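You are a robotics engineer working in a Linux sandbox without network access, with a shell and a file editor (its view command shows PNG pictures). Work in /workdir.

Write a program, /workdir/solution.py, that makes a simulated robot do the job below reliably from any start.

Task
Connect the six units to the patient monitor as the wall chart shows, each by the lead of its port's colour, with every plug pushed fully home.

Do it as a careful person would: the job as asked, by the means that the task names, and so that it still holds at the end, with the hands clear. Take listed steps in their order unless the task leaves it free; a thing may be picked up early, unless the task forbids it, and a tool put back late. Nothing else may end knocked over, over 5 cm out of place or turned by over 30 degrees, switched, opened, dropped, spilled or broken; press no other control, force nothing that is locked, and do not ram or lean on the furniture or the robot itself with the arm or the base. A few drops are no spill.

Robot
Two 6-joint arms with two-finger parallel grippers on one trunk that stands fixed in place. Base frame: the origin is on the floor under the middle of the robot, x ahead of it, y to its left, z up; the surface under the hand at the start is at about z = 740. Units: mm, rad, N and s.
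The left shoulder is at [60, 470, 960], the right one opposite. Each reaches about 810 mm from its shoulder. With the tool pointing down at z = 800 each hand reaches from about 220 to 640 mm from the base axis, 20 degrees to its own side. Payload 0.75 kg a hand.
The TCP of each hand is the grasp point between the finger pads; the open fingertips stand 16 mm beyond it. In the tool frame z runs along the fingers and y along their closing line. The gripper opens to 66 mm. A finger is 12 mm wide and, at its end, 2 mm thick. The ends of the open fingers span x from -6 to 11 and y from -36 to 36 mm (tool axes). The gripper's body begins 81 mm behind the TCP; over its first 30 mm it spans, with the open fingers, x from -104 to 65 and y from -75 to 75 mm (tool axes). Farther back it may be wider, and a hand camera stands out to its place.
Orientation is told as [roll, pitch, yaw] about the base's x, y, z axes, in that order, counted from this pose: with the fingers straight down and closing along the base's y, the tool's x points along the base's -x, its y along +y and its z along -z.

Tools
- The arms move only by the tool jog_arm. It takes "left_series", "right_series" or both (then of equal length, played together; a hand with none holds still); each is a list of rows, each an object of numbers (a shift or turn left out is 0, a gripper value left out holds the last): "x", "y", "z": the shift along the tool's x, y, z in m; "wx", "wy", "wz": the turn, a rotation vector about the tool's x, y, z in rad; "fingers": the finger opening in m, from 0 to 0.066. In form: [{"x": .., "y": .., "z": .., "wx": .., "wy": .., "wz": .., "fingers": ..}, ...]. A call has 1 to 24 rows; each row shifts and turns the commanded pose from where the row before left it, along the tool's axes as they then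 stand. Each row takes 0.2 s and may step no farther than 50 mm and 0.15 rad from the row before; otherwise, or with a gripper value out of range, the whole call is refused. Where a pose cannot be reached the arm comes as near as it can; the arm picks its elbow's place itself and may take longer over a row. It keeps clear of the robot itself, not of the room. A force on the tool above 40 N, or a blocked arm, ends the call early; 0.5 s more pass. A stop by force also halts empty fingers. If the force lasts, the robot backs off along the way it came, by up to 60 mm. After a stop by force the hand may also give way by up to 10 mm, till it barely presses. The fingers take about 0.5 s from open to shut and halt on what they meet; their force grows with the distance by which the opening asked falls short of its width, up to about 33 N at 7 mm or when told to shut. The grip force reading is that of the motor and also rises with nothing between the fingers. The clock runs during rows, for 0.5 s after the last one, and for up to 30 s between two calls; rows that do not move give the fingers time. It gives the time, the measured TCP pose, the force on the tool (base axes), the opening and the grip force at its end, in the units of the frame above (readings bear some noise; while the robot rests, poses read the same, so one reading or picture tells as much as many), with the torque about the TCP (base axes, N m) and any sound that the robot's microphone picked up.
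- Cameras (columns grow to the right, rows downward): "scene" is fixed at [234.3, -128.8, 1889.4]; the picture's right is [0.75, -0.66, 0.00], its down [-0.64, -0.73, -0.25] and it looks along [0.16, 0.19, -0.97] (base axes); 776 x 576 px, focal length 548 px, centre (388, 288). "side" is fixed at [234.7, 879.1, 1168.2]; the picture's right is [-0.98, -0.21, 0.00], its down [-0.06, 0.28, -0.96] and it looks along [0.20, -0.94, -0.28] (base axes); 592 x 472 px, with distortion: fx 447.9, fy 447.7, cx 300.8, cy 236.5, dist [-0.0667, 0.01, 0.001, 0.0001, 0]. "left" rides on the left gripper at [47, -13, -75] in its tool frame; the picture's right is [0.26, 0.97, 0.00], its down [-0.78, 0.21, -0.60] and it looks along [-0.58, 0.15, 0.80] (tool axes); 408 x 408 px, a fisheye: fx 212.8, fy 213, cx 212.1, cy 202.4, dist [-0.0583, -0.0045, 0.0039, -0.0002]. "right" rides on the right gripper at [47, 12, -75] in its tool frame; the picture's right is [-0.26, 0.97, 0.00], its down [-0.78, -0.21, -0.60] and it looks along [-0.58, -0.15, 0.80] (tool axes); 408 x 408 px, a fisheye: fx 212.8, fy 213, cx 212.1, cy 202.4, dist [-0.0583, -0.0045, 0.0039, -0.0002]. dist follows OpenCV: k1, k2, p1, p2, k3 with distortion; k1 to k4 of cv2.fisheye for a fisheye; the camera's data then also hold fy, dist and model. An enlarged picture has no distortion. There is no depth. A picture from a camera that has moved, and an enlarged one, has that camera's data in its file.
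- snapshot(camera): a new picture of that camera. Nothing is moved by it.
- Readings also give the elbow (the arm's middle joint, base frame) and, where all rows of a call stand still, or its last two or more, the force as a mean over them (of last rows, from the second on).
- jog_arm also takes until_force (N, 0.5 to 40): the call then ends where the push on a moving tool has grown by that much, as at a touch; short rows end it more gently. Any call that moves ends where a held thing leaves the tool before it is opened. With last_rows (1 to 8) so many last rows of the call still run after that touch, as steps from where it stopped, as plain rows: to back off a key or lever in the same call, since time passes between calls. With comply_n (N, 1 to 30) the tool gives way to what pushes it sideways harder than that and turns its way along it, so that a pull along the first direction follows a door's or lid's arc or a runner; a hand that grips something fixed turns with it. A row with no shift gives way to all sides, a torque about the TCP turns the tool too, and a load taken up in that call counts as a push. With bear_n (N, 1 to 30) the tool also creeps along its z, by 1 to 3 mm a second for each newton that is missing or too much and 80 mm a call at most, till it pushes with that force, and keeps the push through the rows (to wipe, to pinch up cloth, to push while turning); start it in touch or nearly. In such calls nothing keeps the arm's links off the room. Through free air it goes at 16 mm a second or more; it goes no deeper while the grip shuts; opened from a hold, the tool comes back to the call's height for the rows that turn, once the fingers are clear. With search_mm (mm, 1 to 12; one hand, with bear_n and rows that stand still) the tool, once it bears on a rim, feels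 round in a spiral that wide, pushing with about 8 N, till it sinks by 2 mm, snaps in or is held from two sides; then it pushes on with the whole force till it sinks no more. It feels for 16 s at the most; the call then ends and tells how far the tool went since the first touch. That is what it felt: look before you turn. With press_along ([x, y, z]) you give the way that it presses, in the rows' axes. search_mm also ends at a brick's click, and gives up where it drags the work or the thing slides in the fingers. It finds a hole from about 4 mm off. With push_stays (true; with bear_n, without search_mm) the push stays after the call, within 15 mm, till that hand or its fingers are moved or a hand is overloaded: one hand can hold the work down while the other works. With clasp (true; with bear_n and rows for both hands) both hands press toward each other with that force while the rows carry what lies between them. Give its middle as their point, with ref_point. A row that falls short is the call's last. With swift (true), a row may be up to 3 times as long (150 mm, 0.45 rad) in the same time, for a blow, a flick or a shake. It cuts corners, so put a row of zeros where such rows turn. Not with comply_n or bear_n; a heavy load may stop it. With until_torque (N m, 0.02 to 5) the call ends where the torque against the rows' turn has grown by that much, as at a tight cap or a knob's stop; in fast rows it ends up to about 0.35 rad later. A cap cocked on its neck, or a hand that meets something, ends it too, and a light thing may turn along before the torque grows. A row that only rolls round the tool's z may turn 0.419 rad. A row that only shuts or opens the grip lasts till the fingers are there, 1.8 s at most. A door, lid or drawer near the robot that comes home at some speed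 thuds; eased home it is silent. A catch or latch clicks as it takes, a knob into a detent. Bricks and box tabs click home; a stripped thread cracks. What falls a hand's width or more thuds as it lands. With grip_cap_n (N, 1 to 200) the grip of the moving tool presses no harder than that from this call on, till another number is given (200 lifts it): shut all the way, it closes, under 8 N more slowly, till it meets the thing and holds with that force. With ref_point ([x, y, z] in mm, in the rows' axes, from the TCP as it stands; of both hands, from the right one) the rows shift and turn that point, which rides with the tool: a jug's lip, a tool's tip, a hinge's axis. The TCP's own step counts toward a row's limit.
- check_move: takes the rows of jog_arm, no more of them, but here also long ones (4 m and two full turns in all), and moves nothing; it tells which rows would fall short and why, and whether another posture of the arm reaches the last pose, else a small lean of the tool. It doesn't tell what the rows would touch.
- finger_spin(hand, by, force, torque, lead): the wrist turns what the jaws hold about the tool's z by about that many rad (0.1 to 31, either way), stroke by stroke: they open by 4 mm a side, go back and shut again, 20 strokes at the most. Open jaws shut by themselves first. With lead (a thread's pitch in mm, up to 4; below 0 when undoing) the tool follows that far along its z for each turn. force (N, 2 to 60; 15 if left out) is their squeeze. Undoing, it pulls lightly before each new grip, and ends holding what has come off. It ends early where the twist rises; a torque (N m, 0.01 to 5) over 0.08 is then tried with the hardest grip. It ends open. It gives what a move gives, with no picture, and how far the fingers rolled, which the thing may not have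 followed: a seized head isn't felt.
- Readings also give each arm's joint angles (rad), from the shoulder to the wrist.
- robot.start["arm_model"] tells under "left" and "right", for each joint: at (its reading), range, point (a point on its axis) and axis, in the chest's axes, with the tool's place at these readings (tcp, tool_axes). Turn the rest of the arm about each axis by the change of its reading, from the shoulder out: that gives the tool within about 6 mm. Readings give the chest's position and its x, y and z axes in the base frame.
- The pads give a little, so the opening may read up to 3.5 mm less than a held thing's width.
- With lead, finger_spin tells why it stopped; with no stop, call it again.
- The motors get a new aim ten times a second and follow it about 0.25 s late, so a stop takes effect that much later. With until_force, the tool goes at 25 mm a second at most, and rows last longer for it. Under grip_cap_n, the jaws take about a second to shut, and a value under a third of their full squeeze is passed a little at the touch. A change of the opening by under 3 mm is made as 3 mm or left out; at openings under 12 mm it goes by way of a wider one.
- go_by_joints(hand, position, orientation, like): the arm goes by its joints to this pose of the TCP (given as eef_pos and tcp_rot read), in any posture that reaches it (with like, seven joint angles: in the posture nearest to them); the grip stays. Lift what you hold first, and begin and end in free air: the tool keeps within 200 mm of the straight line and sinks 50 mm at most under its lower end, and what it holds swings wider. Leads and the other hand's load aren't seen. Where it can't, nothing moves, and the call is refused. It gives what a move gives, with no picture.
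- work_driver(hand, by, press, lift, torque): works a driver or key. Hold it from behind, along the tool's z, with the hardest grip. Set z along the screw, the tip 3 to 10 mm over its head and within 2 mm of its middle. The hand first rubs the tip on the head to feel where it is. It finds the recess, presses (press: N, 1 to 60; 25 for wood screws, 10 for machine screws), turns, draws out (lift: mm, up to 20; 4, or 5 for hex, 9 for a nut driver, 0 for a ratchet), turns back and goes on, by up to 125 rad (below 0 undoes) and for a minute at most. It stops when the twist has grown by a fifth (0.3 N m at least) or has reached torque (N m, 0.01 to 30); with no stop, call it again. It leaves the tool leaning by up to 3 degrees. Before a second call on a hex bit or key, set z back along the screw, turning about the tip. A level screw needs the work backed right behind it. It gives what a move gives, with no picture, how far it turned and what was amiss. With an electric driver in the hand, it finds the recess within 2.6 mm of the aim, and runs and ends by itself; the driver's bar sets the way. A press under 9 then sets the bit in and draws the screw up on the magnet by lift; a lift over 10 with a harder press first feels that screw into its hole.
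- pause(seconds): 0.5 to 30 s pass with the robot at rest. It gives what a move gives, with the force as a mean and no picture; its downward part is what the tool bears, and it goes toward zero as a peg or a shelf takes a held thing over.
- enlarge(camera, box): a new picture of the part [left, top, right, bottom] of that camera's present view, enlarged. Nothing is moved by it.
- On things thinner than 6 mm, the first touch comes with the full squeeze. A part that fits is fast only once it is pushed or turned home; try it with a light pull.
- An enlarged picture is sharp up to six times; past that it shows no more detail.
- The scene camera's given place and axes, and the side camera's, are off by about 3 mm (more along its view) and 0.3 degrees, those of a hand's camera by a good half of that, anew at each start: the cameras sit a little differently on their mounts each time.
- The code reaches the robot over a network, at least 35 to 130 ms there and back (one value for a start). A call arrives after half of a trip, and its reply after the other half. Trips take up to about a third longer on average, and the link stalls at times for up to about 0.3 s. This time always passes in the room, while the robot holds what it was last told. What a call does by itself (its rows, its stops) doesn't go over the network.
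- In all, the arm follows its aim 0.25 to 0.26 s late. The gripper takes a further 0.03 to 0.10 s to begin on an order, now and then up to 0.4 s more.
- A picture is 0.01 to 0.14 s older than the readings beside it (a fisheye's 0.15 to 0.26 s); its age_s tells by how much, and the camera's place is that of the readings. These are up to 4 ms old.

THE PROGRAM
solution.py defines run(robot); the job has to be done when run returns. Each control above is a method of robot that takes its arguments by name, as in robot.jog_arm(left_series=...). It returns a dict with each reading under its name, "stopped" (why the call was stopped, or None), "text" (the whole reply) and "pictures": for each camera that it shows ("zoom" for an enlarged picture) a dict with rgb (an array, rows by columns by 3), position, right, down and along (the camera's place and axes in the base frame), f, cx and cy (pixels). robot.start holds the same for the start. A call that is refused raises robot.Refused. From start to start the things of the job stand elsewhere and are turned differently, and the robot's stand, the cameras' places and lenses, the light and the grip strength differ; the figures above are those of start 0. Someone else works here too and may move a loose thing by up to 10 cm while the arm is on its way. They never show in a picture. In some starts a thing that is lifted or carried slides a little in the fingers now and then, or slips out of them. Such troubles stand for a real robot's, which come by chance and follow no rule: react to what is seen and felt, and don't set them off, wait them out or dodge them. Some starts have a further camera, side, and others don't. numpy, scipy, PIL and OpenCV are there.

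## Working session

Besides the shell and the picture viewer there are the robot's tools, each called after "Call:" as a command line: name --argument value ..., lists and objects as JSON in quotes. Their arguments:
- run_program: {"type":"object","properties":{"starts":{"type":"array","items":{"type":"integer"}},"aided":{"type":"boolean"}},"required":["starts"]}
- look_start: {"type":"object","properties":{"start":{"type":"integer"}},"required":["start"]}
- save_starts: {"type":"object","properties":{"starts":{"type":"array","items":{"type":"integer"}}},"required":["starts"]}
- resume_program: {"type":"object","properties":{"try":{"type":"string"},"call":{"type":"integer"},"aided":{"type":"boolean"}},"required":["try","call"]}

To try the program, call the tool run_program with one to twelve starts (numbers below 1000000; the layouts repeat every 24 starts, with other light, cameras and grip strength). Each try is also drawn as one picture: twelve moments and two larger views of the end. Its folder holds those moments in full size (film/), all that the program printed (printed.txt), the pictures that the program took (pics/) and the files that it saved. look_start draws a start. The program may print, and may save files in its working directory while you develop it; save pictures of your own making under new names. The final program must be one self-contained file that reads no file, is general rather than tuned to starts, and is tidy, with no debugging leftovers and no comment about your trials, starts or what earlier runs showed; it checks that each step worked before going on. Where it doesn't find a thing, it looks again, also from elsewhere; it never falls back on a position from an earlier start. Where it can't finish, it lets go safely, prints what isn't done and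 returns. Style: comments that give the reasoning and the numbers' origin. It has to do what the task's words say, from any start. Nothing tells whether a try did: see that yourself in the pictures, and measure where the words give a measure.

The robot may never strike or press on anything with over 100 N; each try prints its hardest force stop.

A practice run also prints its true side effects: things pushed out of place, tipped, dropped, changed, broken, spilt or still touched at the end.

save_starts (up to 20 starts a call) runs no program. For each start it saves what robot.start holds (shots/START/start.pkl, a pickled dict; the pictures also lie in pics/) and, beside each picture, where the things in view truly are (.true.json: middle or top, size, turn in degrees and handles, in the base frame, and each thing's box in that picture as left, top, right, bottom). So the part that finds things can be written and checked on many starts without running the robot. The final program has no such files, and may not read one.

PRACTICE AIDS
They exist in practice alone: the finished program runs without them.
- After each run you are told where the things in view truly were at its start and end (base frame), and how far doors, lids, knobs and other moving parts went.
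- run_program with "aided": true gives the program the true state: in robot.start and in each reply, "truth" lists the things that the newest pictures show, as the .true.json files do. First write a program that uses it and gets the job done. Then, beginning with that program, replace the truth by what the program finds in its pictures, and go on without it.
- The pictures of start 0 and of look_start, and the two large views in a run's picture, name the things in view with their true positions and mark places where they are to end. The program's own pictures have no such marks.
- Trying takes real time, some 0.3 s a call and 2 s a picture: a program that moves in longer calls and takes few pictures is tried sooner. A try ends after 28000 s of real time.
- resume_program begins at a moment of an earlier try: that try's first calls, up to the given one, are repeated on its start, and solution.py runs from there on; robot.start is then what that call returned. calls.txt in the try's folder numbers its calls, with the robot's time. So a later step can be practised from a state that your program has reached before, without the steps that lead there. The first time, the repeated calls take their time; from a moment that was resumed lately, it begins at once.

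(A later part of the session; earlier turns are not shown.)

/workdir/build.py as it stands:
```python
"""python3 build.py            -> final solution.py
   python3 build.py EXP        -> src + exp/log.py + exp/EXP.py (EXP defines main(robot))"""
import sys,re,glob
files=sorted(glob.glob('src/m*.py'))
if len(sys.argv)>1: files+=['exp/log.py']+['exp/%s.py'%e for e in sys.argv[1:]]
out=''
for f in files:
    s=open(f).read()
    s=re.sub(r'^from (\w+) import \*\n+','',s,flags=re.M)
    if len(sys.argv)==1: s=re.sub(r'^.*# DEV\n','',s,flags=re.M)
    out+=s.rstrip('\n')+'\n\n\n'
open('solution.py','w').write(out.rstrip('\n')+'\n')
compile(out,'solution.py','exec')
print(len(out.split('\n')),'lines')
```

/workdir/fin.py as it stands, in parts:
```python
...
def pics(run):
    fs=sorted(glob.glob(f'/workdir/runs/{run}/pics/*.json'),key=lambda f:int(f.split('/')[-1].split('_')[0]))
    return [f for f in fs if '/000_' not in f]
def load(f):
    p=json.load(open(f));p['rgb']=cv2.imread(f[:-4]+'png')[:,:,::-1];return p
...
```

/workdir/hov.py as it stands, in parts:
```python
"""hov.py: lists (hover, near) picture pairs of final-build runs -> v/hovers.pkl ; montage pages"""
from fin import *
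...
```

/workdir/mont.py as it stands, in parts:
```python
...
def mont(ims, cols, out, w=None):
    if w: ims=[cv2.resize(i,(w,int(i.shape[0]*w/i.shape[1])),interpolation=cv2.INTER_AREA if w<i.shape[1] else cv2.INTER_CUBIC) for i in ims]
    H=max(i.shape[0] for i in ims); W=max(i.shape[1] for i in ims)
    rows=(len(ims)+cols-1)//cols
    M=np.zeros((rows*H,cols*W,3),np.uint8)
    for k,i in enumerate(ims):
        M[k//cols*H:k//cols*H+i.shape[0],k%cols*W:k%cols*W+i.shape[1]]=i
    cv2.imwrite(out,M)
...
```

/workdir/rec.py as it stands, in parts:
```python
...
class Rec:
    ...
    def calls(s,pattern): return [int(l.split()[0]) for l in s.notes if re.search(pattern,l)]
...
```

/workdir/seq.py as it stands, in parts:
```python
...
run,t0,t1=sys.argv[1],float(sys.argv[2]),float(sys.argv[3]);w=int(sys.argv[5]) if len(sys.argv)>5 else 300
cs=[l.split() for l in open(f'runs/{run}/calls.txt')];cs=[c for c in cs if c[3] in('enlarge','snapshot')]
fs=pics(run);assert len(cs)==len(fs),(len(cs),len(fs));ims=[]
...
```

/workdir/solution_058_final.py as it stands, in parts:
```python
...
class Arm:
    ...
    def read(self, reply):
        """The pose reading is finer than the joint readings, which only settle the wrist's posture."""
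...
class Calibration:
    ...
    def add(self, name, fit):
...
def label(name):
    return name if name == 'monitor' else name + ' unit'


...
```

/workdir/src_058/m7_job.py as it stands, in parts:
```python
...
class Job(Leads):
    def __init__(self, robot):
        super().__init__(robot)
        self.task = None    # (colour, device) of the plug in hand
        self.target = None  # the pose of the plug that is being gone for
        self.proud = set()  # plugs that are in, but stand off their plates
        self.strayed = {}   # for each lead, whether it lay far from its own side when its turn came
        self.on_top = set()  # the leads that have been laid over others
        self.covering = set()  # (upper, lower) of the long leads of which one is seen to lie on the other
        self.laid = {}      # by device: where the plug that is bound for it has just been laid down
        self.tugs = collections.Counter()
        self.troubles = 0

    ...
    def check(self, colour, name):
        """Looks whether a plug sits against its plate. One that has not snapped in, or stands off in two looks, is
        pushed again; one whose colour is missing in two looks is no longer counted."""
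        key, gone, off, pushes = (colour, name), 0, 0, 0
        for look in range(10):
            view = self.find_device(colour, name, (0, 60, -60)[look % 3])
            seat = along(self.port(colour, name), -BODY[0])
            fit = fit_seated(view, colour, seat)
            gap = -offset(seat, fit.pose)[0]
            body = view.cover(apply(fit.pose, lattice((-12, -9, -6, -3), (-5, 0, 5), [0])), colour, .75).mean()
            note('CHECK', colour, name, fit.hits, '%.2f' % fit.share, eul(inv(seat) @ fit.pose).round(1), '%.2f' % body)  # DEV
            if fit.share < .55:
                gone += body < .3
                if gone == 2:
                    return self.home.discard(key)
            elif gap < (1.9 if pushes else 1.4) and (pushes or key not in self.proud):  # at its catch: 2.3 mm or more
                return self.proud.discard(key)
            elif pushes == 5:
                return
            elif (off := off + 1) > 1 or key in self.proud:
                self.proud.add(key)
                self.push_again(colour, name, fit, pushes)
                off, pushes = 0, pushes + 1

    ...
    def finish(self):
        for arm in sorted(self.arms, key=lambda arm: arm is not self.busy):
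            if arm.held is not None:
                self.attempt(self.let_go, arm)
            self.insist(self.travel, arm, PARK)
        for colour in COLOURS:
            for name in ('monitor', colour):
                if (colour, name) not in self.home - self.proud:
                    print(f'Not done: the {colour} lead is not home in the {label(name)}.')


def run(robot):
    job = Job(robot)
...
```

View /workdir/v/h0.png

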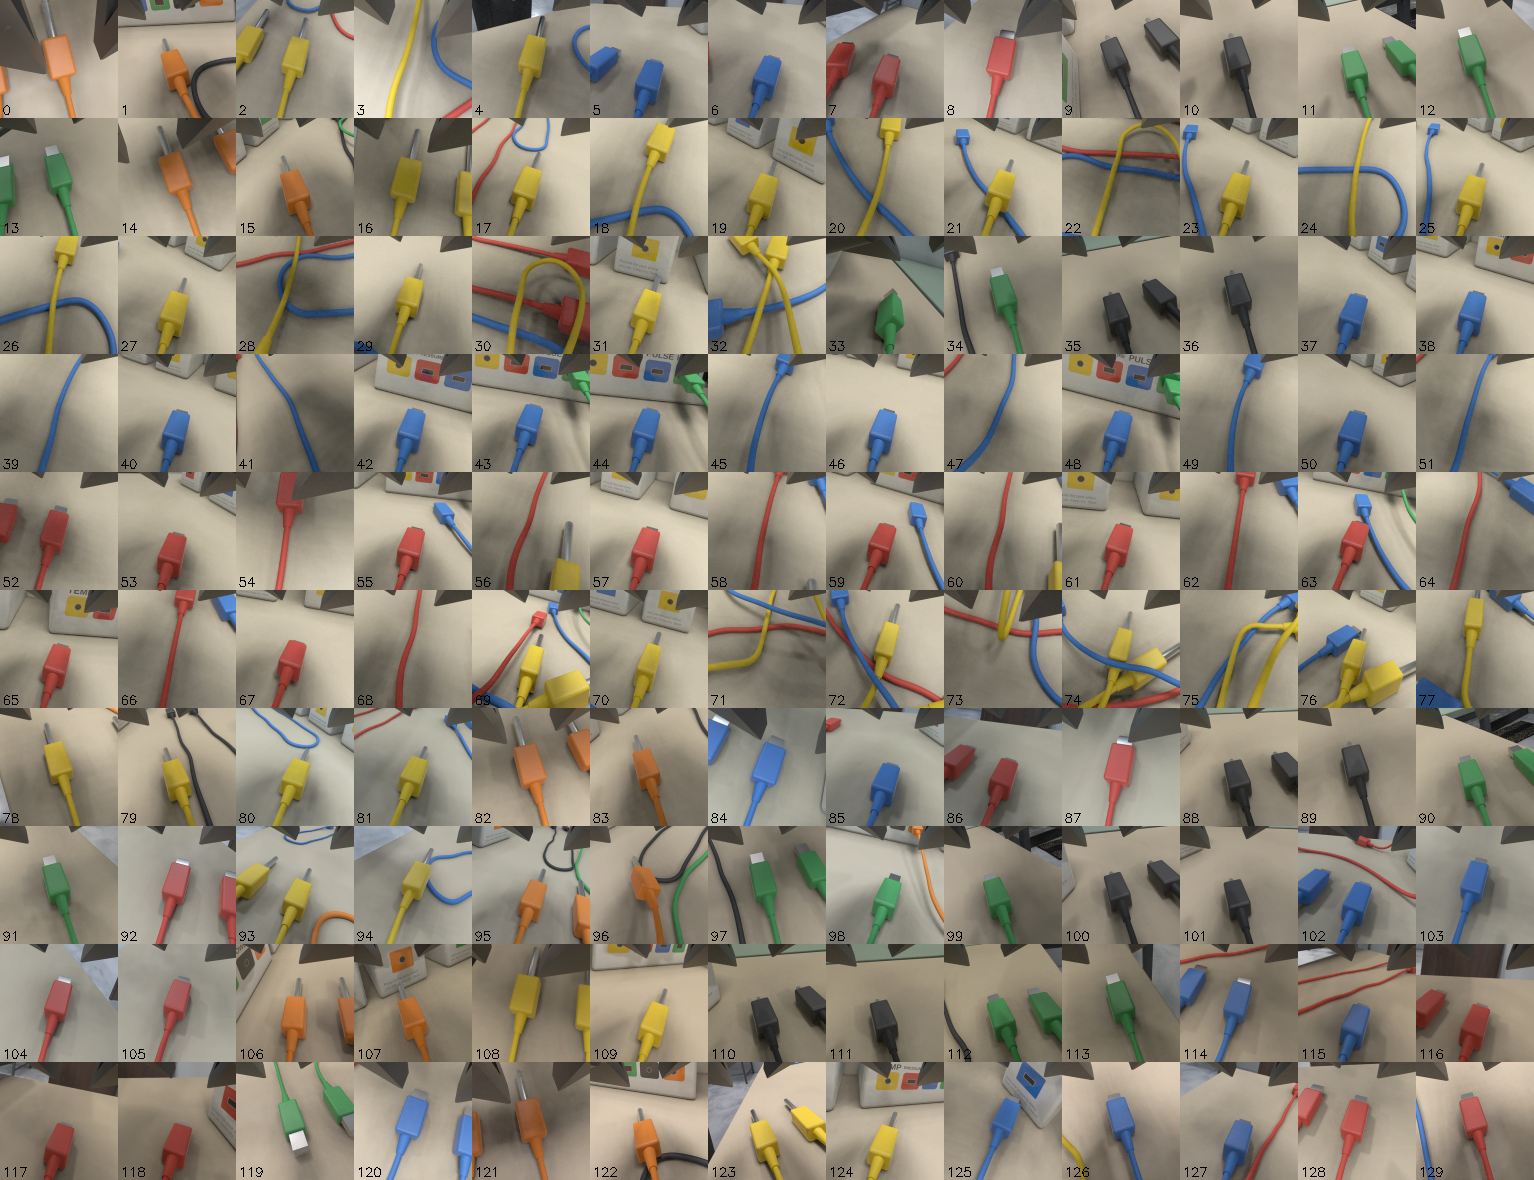

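View /workdir/v/h1.png

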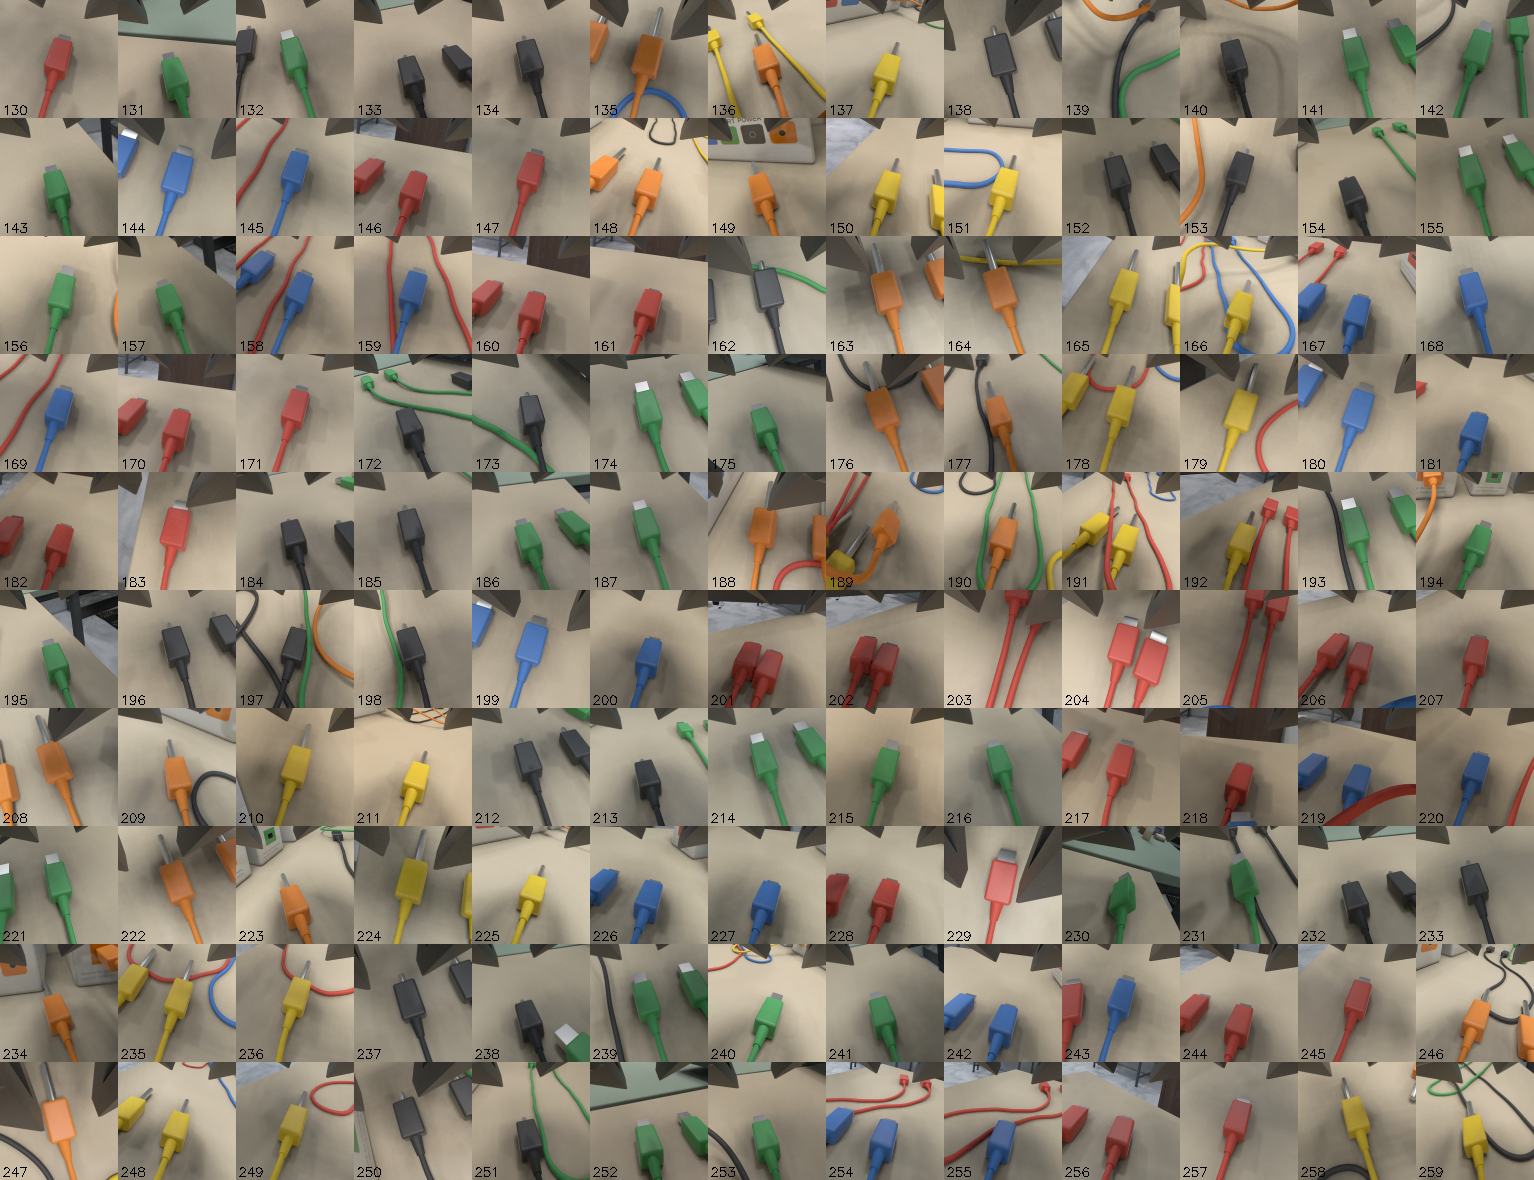

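View /workdir/v/h2.png

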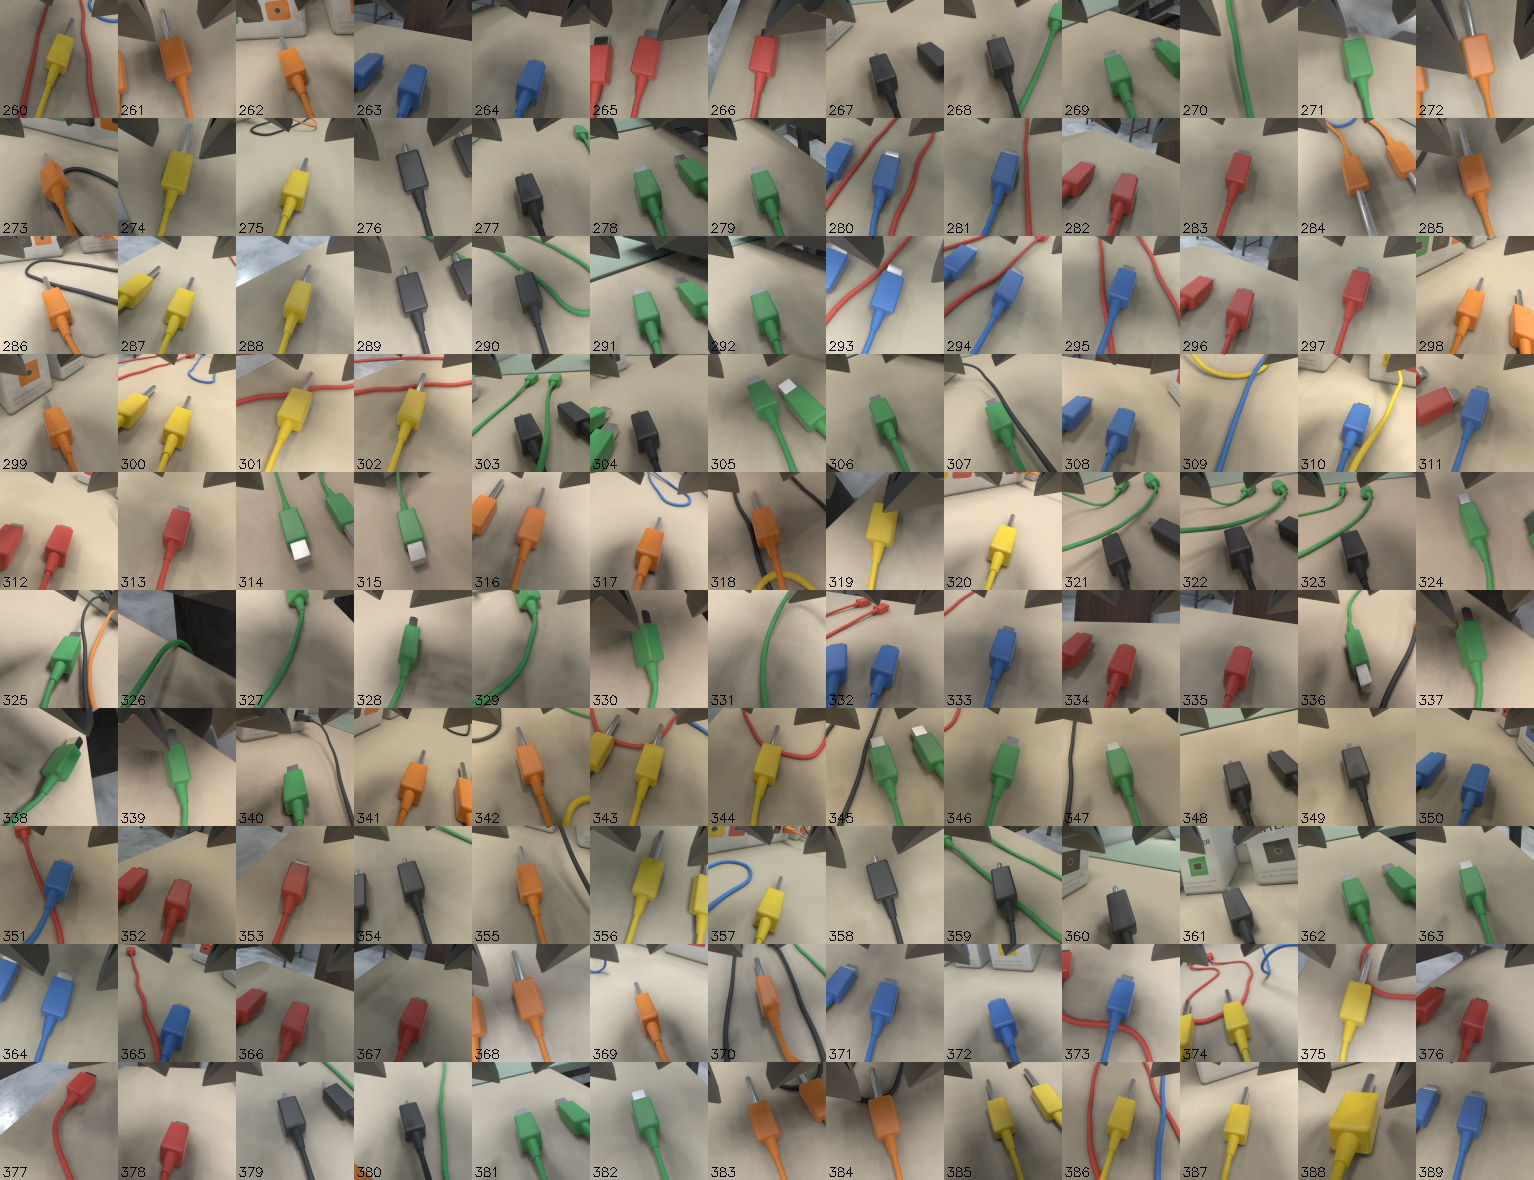

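```bash
cd /workdir && export OMP_NUM_THREADS=1 && python3 - <<'EOF'
from fin import *
H=pickle.load(open('v/hovers.pkl','rb'))
ims=[];w=260
for k,n in ((324,12),(193,3),(310,3)):
    run,f,g=H[k];fs=pics(run);i=fs.index(f);print(k,run,f)
    cs=[l.split() for l in open(f'runs/{run}/calls.txt')];cs=[c for c in cs if c[3] in('enlarge','snapshot')]
    if k==324: i=fs.index(H[325][1])-2
    for j in range(i,i+n):
        p=load(fs[j]);im=cv2.resize((255*(p['rgb'][::-1,::-1,::-1]/255.)**.7).astype(np.uint8),(w,w),interpolation=cv2.INTER_AREA)
        t=f'{run[-3:]} {cs[j][0]} {cs[j][1]}s';cv2.putText(im,t,(4,14),0,.45,(0,0,0),3);cv2.putText(im,t,(4,14),0,.45,(0,255,255),1);ims.append(im)
mont(ims,6,'v/a.png')
EOF
cat runs/059_start342/printed.txt | cut -c1-160
```

```text
324 059_start342 /workdir/runs/059_start342/pics/605_zoom.json
193 057_start334 /workdir/runs/057_start334/pics/466_zoom.json
310 059_start341 /workdir/runs/059_start341/pics/856_zoom.json
Trouble: no loose green plug was found
Trouble: no loose green plug was found
Trouble: the green plug lies out of reach
Trouble: the green plug is no longer where it was
Trouble: the green plug lies out of reach
Trouble: the green plug sits askew in the fingers
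Trouble: the left arm was stopped: out of reach
Trouble: the fingers shut on 0 mm, not on the green plug alone
```

View /workdir/v/a.png

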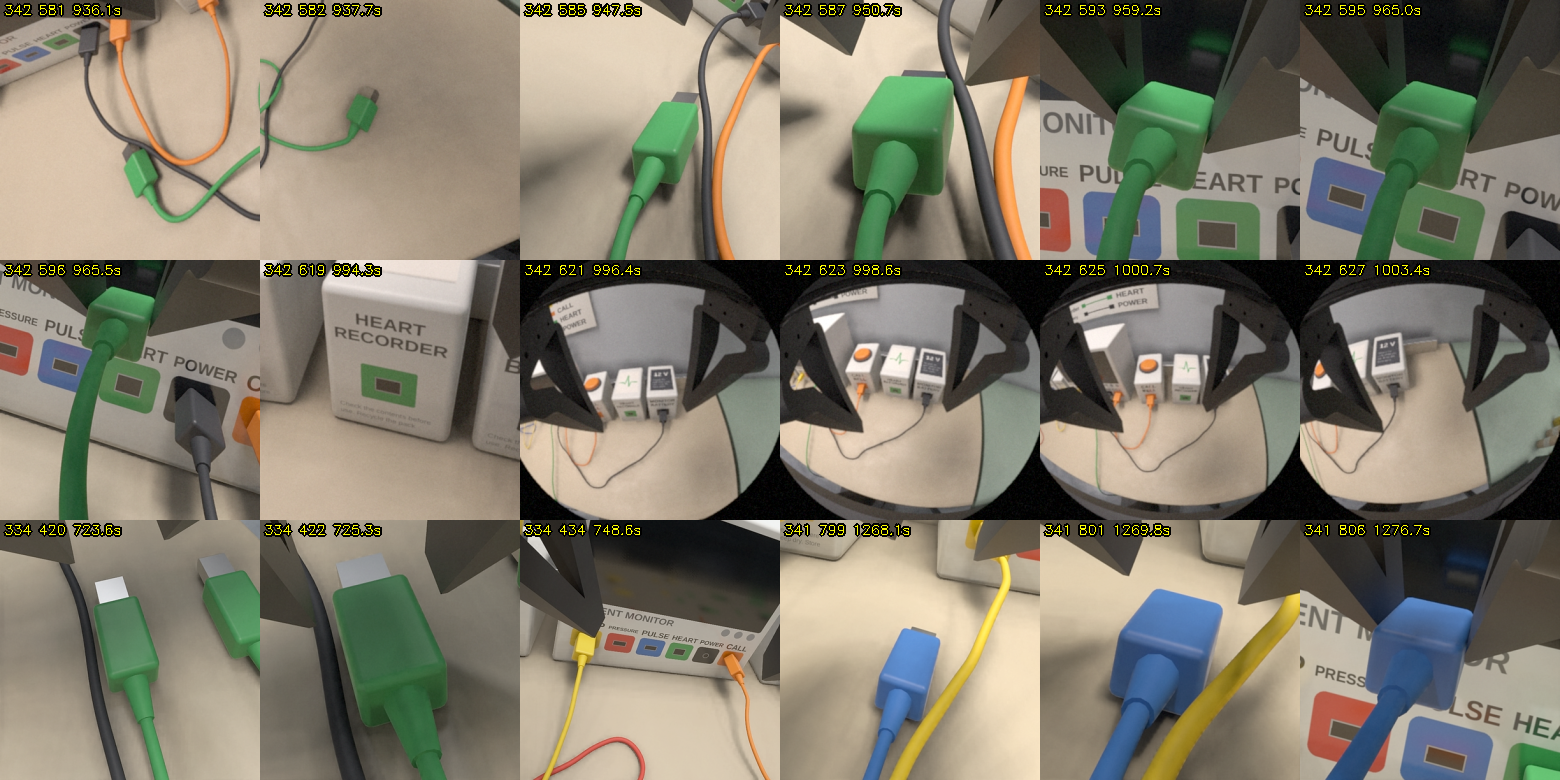

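```bash
cd /workdir && export OMP_NUM_THREADS=1 && cat ed.py && cat > e_.py <<'EOF'
from ed import *
f='src/m7_job.py'
s=open(f).read()
def rep(a,b):
    global s
    assert s.count(a)==1,(a,s.count(a))
    s=s.replace(a,b)
rep("""        self.strayed = {}   # for each""","""        self.seen_home = set()  # plugs that sat against their plates at the last look
        self.strayed = {}   # for each""")
rep("""        key, gone, off, pushes = (colour, name), 0, 0, 0
""","""        key, gone, off, pushes = (colour, name), 0, 0, 0
        self.seen_home.discard(key)
""")
rep("""                return self.proud.discard(key)
""","""                self.seen_home.add(key)
                return self.proud.discard(key)
""")
rep("""                    print(f'Not done: the {colour} lead is not home in the {label(name)}.')
""","""                    print(f'Not done: the {colour} lead is not home in the {label(name)}.')
                elif (colour, name) not in self.seen_home:
                    print(f'Perhaps not done: the {colour} lead was not seen home in the {label(name)} at the end.')
""")
open(f,'w').write(s)
EOF
python3 e_.py && python3 build.py && diff solution.py solution_058_final.py; awk 'length>120' solution.py; python3 -m py_compile solution.py && echo ok
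grep -n -i -E "trial|\bstarts?\b|\bruns?\b|layout|debug|note\(|save\(|open\(|pickle|truth|TODO" solution.py | cut -c1-170
```

```text
def sub(f,a,b,n=1):
    f='/workdir/src/'+f if '/' not in f else '/workdir/'+f
    s=open(f).read();assert s.count(a)==n,(f,s.count(a),a[:60]);open(f,'w').write(s.replace(a,b))
def cut(f,a,b,new):
    f='/workdir/src/'+f if '/' not in f else '/workdir/'+f
    s=open(f).read();i=s.index(a);j=s.index(b,i) if b else len(s);open(f,'w').write(s[:i]+new+s[j:])
2572 lines
1968d1967
<         self.seen_home = set()  # plugs that sat against their plates at the last look
2317d2315
<         self.seen_home.discard(key)
2329d2326
<                 self.seen_home.add(key)
2553,2554d2549
<                 elif (colour, name) not in self.seen_home:
<                     print(f'Perhaps not done: the {colour} lead was not seen home in the {label(name)} at the end.')
ok
126:# Link lengths, joint senses and ranges are those of robot.start["arm_model"].
545:    """From a rough guess, the top of the case may be taken for that of the screen; a second fit starts near enough."""
700:        self.read(robot.start)
701:        self.given_mount = self.mount = inv(self.pose) @ camera_pose(robot.start['pictures'][hand])
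702:        self.lens = robot.start['pictures'][hand]
732:        """Runs through joint commands as rows, then rests. Fingers close on the way, but open only at its end."""
753:            start = path[-1]
754:            for n in itertools.count(int(np.abs(aim - start).max() / .2) + 1):
755:                qs = np.linspace(start, aim, n + 1)
775:            start = forward(self.hand, path[-1])
776:            d = offset(start, T)
779:                path.append(nearest(self.hand, nudge(start, d * (i + 1) / n), path[-1]))
984:def plan(start, goal, free, rng, tries=150):
985:    """A joint path from start to goal whose postures all pass free(); None if none is found.
993:    if open_way(start, goal):
995:    trees = [[start]], [[goal]]
999:        aim = (start + rng.uniform(-.1, 1.1) * (goal - start)
1128:        """The frame along which rail and wall run."""
1509:        """How far a plug is turned from the ports. A lead starts out pointing to its unit's side, so a plug that points
1589:        """How far a loose lead's loop, 150 mm behind its plug, would hang over the table's front edge, which runs
1604:        start, floor = forward(arm.hand, q) @ held, self.floor()
1605:        angle, points = self.heading(colour, goal) - self.heading(colour, start), apply(held, plug_points(colour))
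1607:        middle = (start + goal)[:3, 3] / 2
1609:        (x, y, _), (_, y_goal, _) = apply(inv(floor), np.array([start, goal])[:, :3, 3])
1610:        if not self.seats(colour) and abs(y_goal) > MONITOR[1][1] and (y_goal - y) * (start[:3, 0] @ floor[:3, 1]) > 40:
1615:            vias += sorted((upright(point, yaw_of(start) + share * angle) for point, share in detours
1618:            if any(norm(via[:3, 3] - T[:3, 3]) > max(180, *norm(np.array([start, goal])[:, :3, 3] - T[:3, 3])) + 10
1776:        """The units into which a lead's cable would run within so many mm, if it went on straight from its plugs."""
1836:        start = forward(arm.hand, q) @ held
1837:        heading = (self.heading(colour, start) + self.heading(colour, goal)) / 2
1839:                 for x, y, _ in apply(inv(self.floor()) @ start, [[-100, 0, 0], [-230, 0, 0]])]
2172:        def is_open(T):
2557:def run(robot):
```

```bash
cd /workdir && rm -rf src_060 && cp -r src src_060 && cp solution.py solution_060_final.py && df -h /workdir | tail -1
```

```text
/dev/vda        252G   14G   68G  17% /
```

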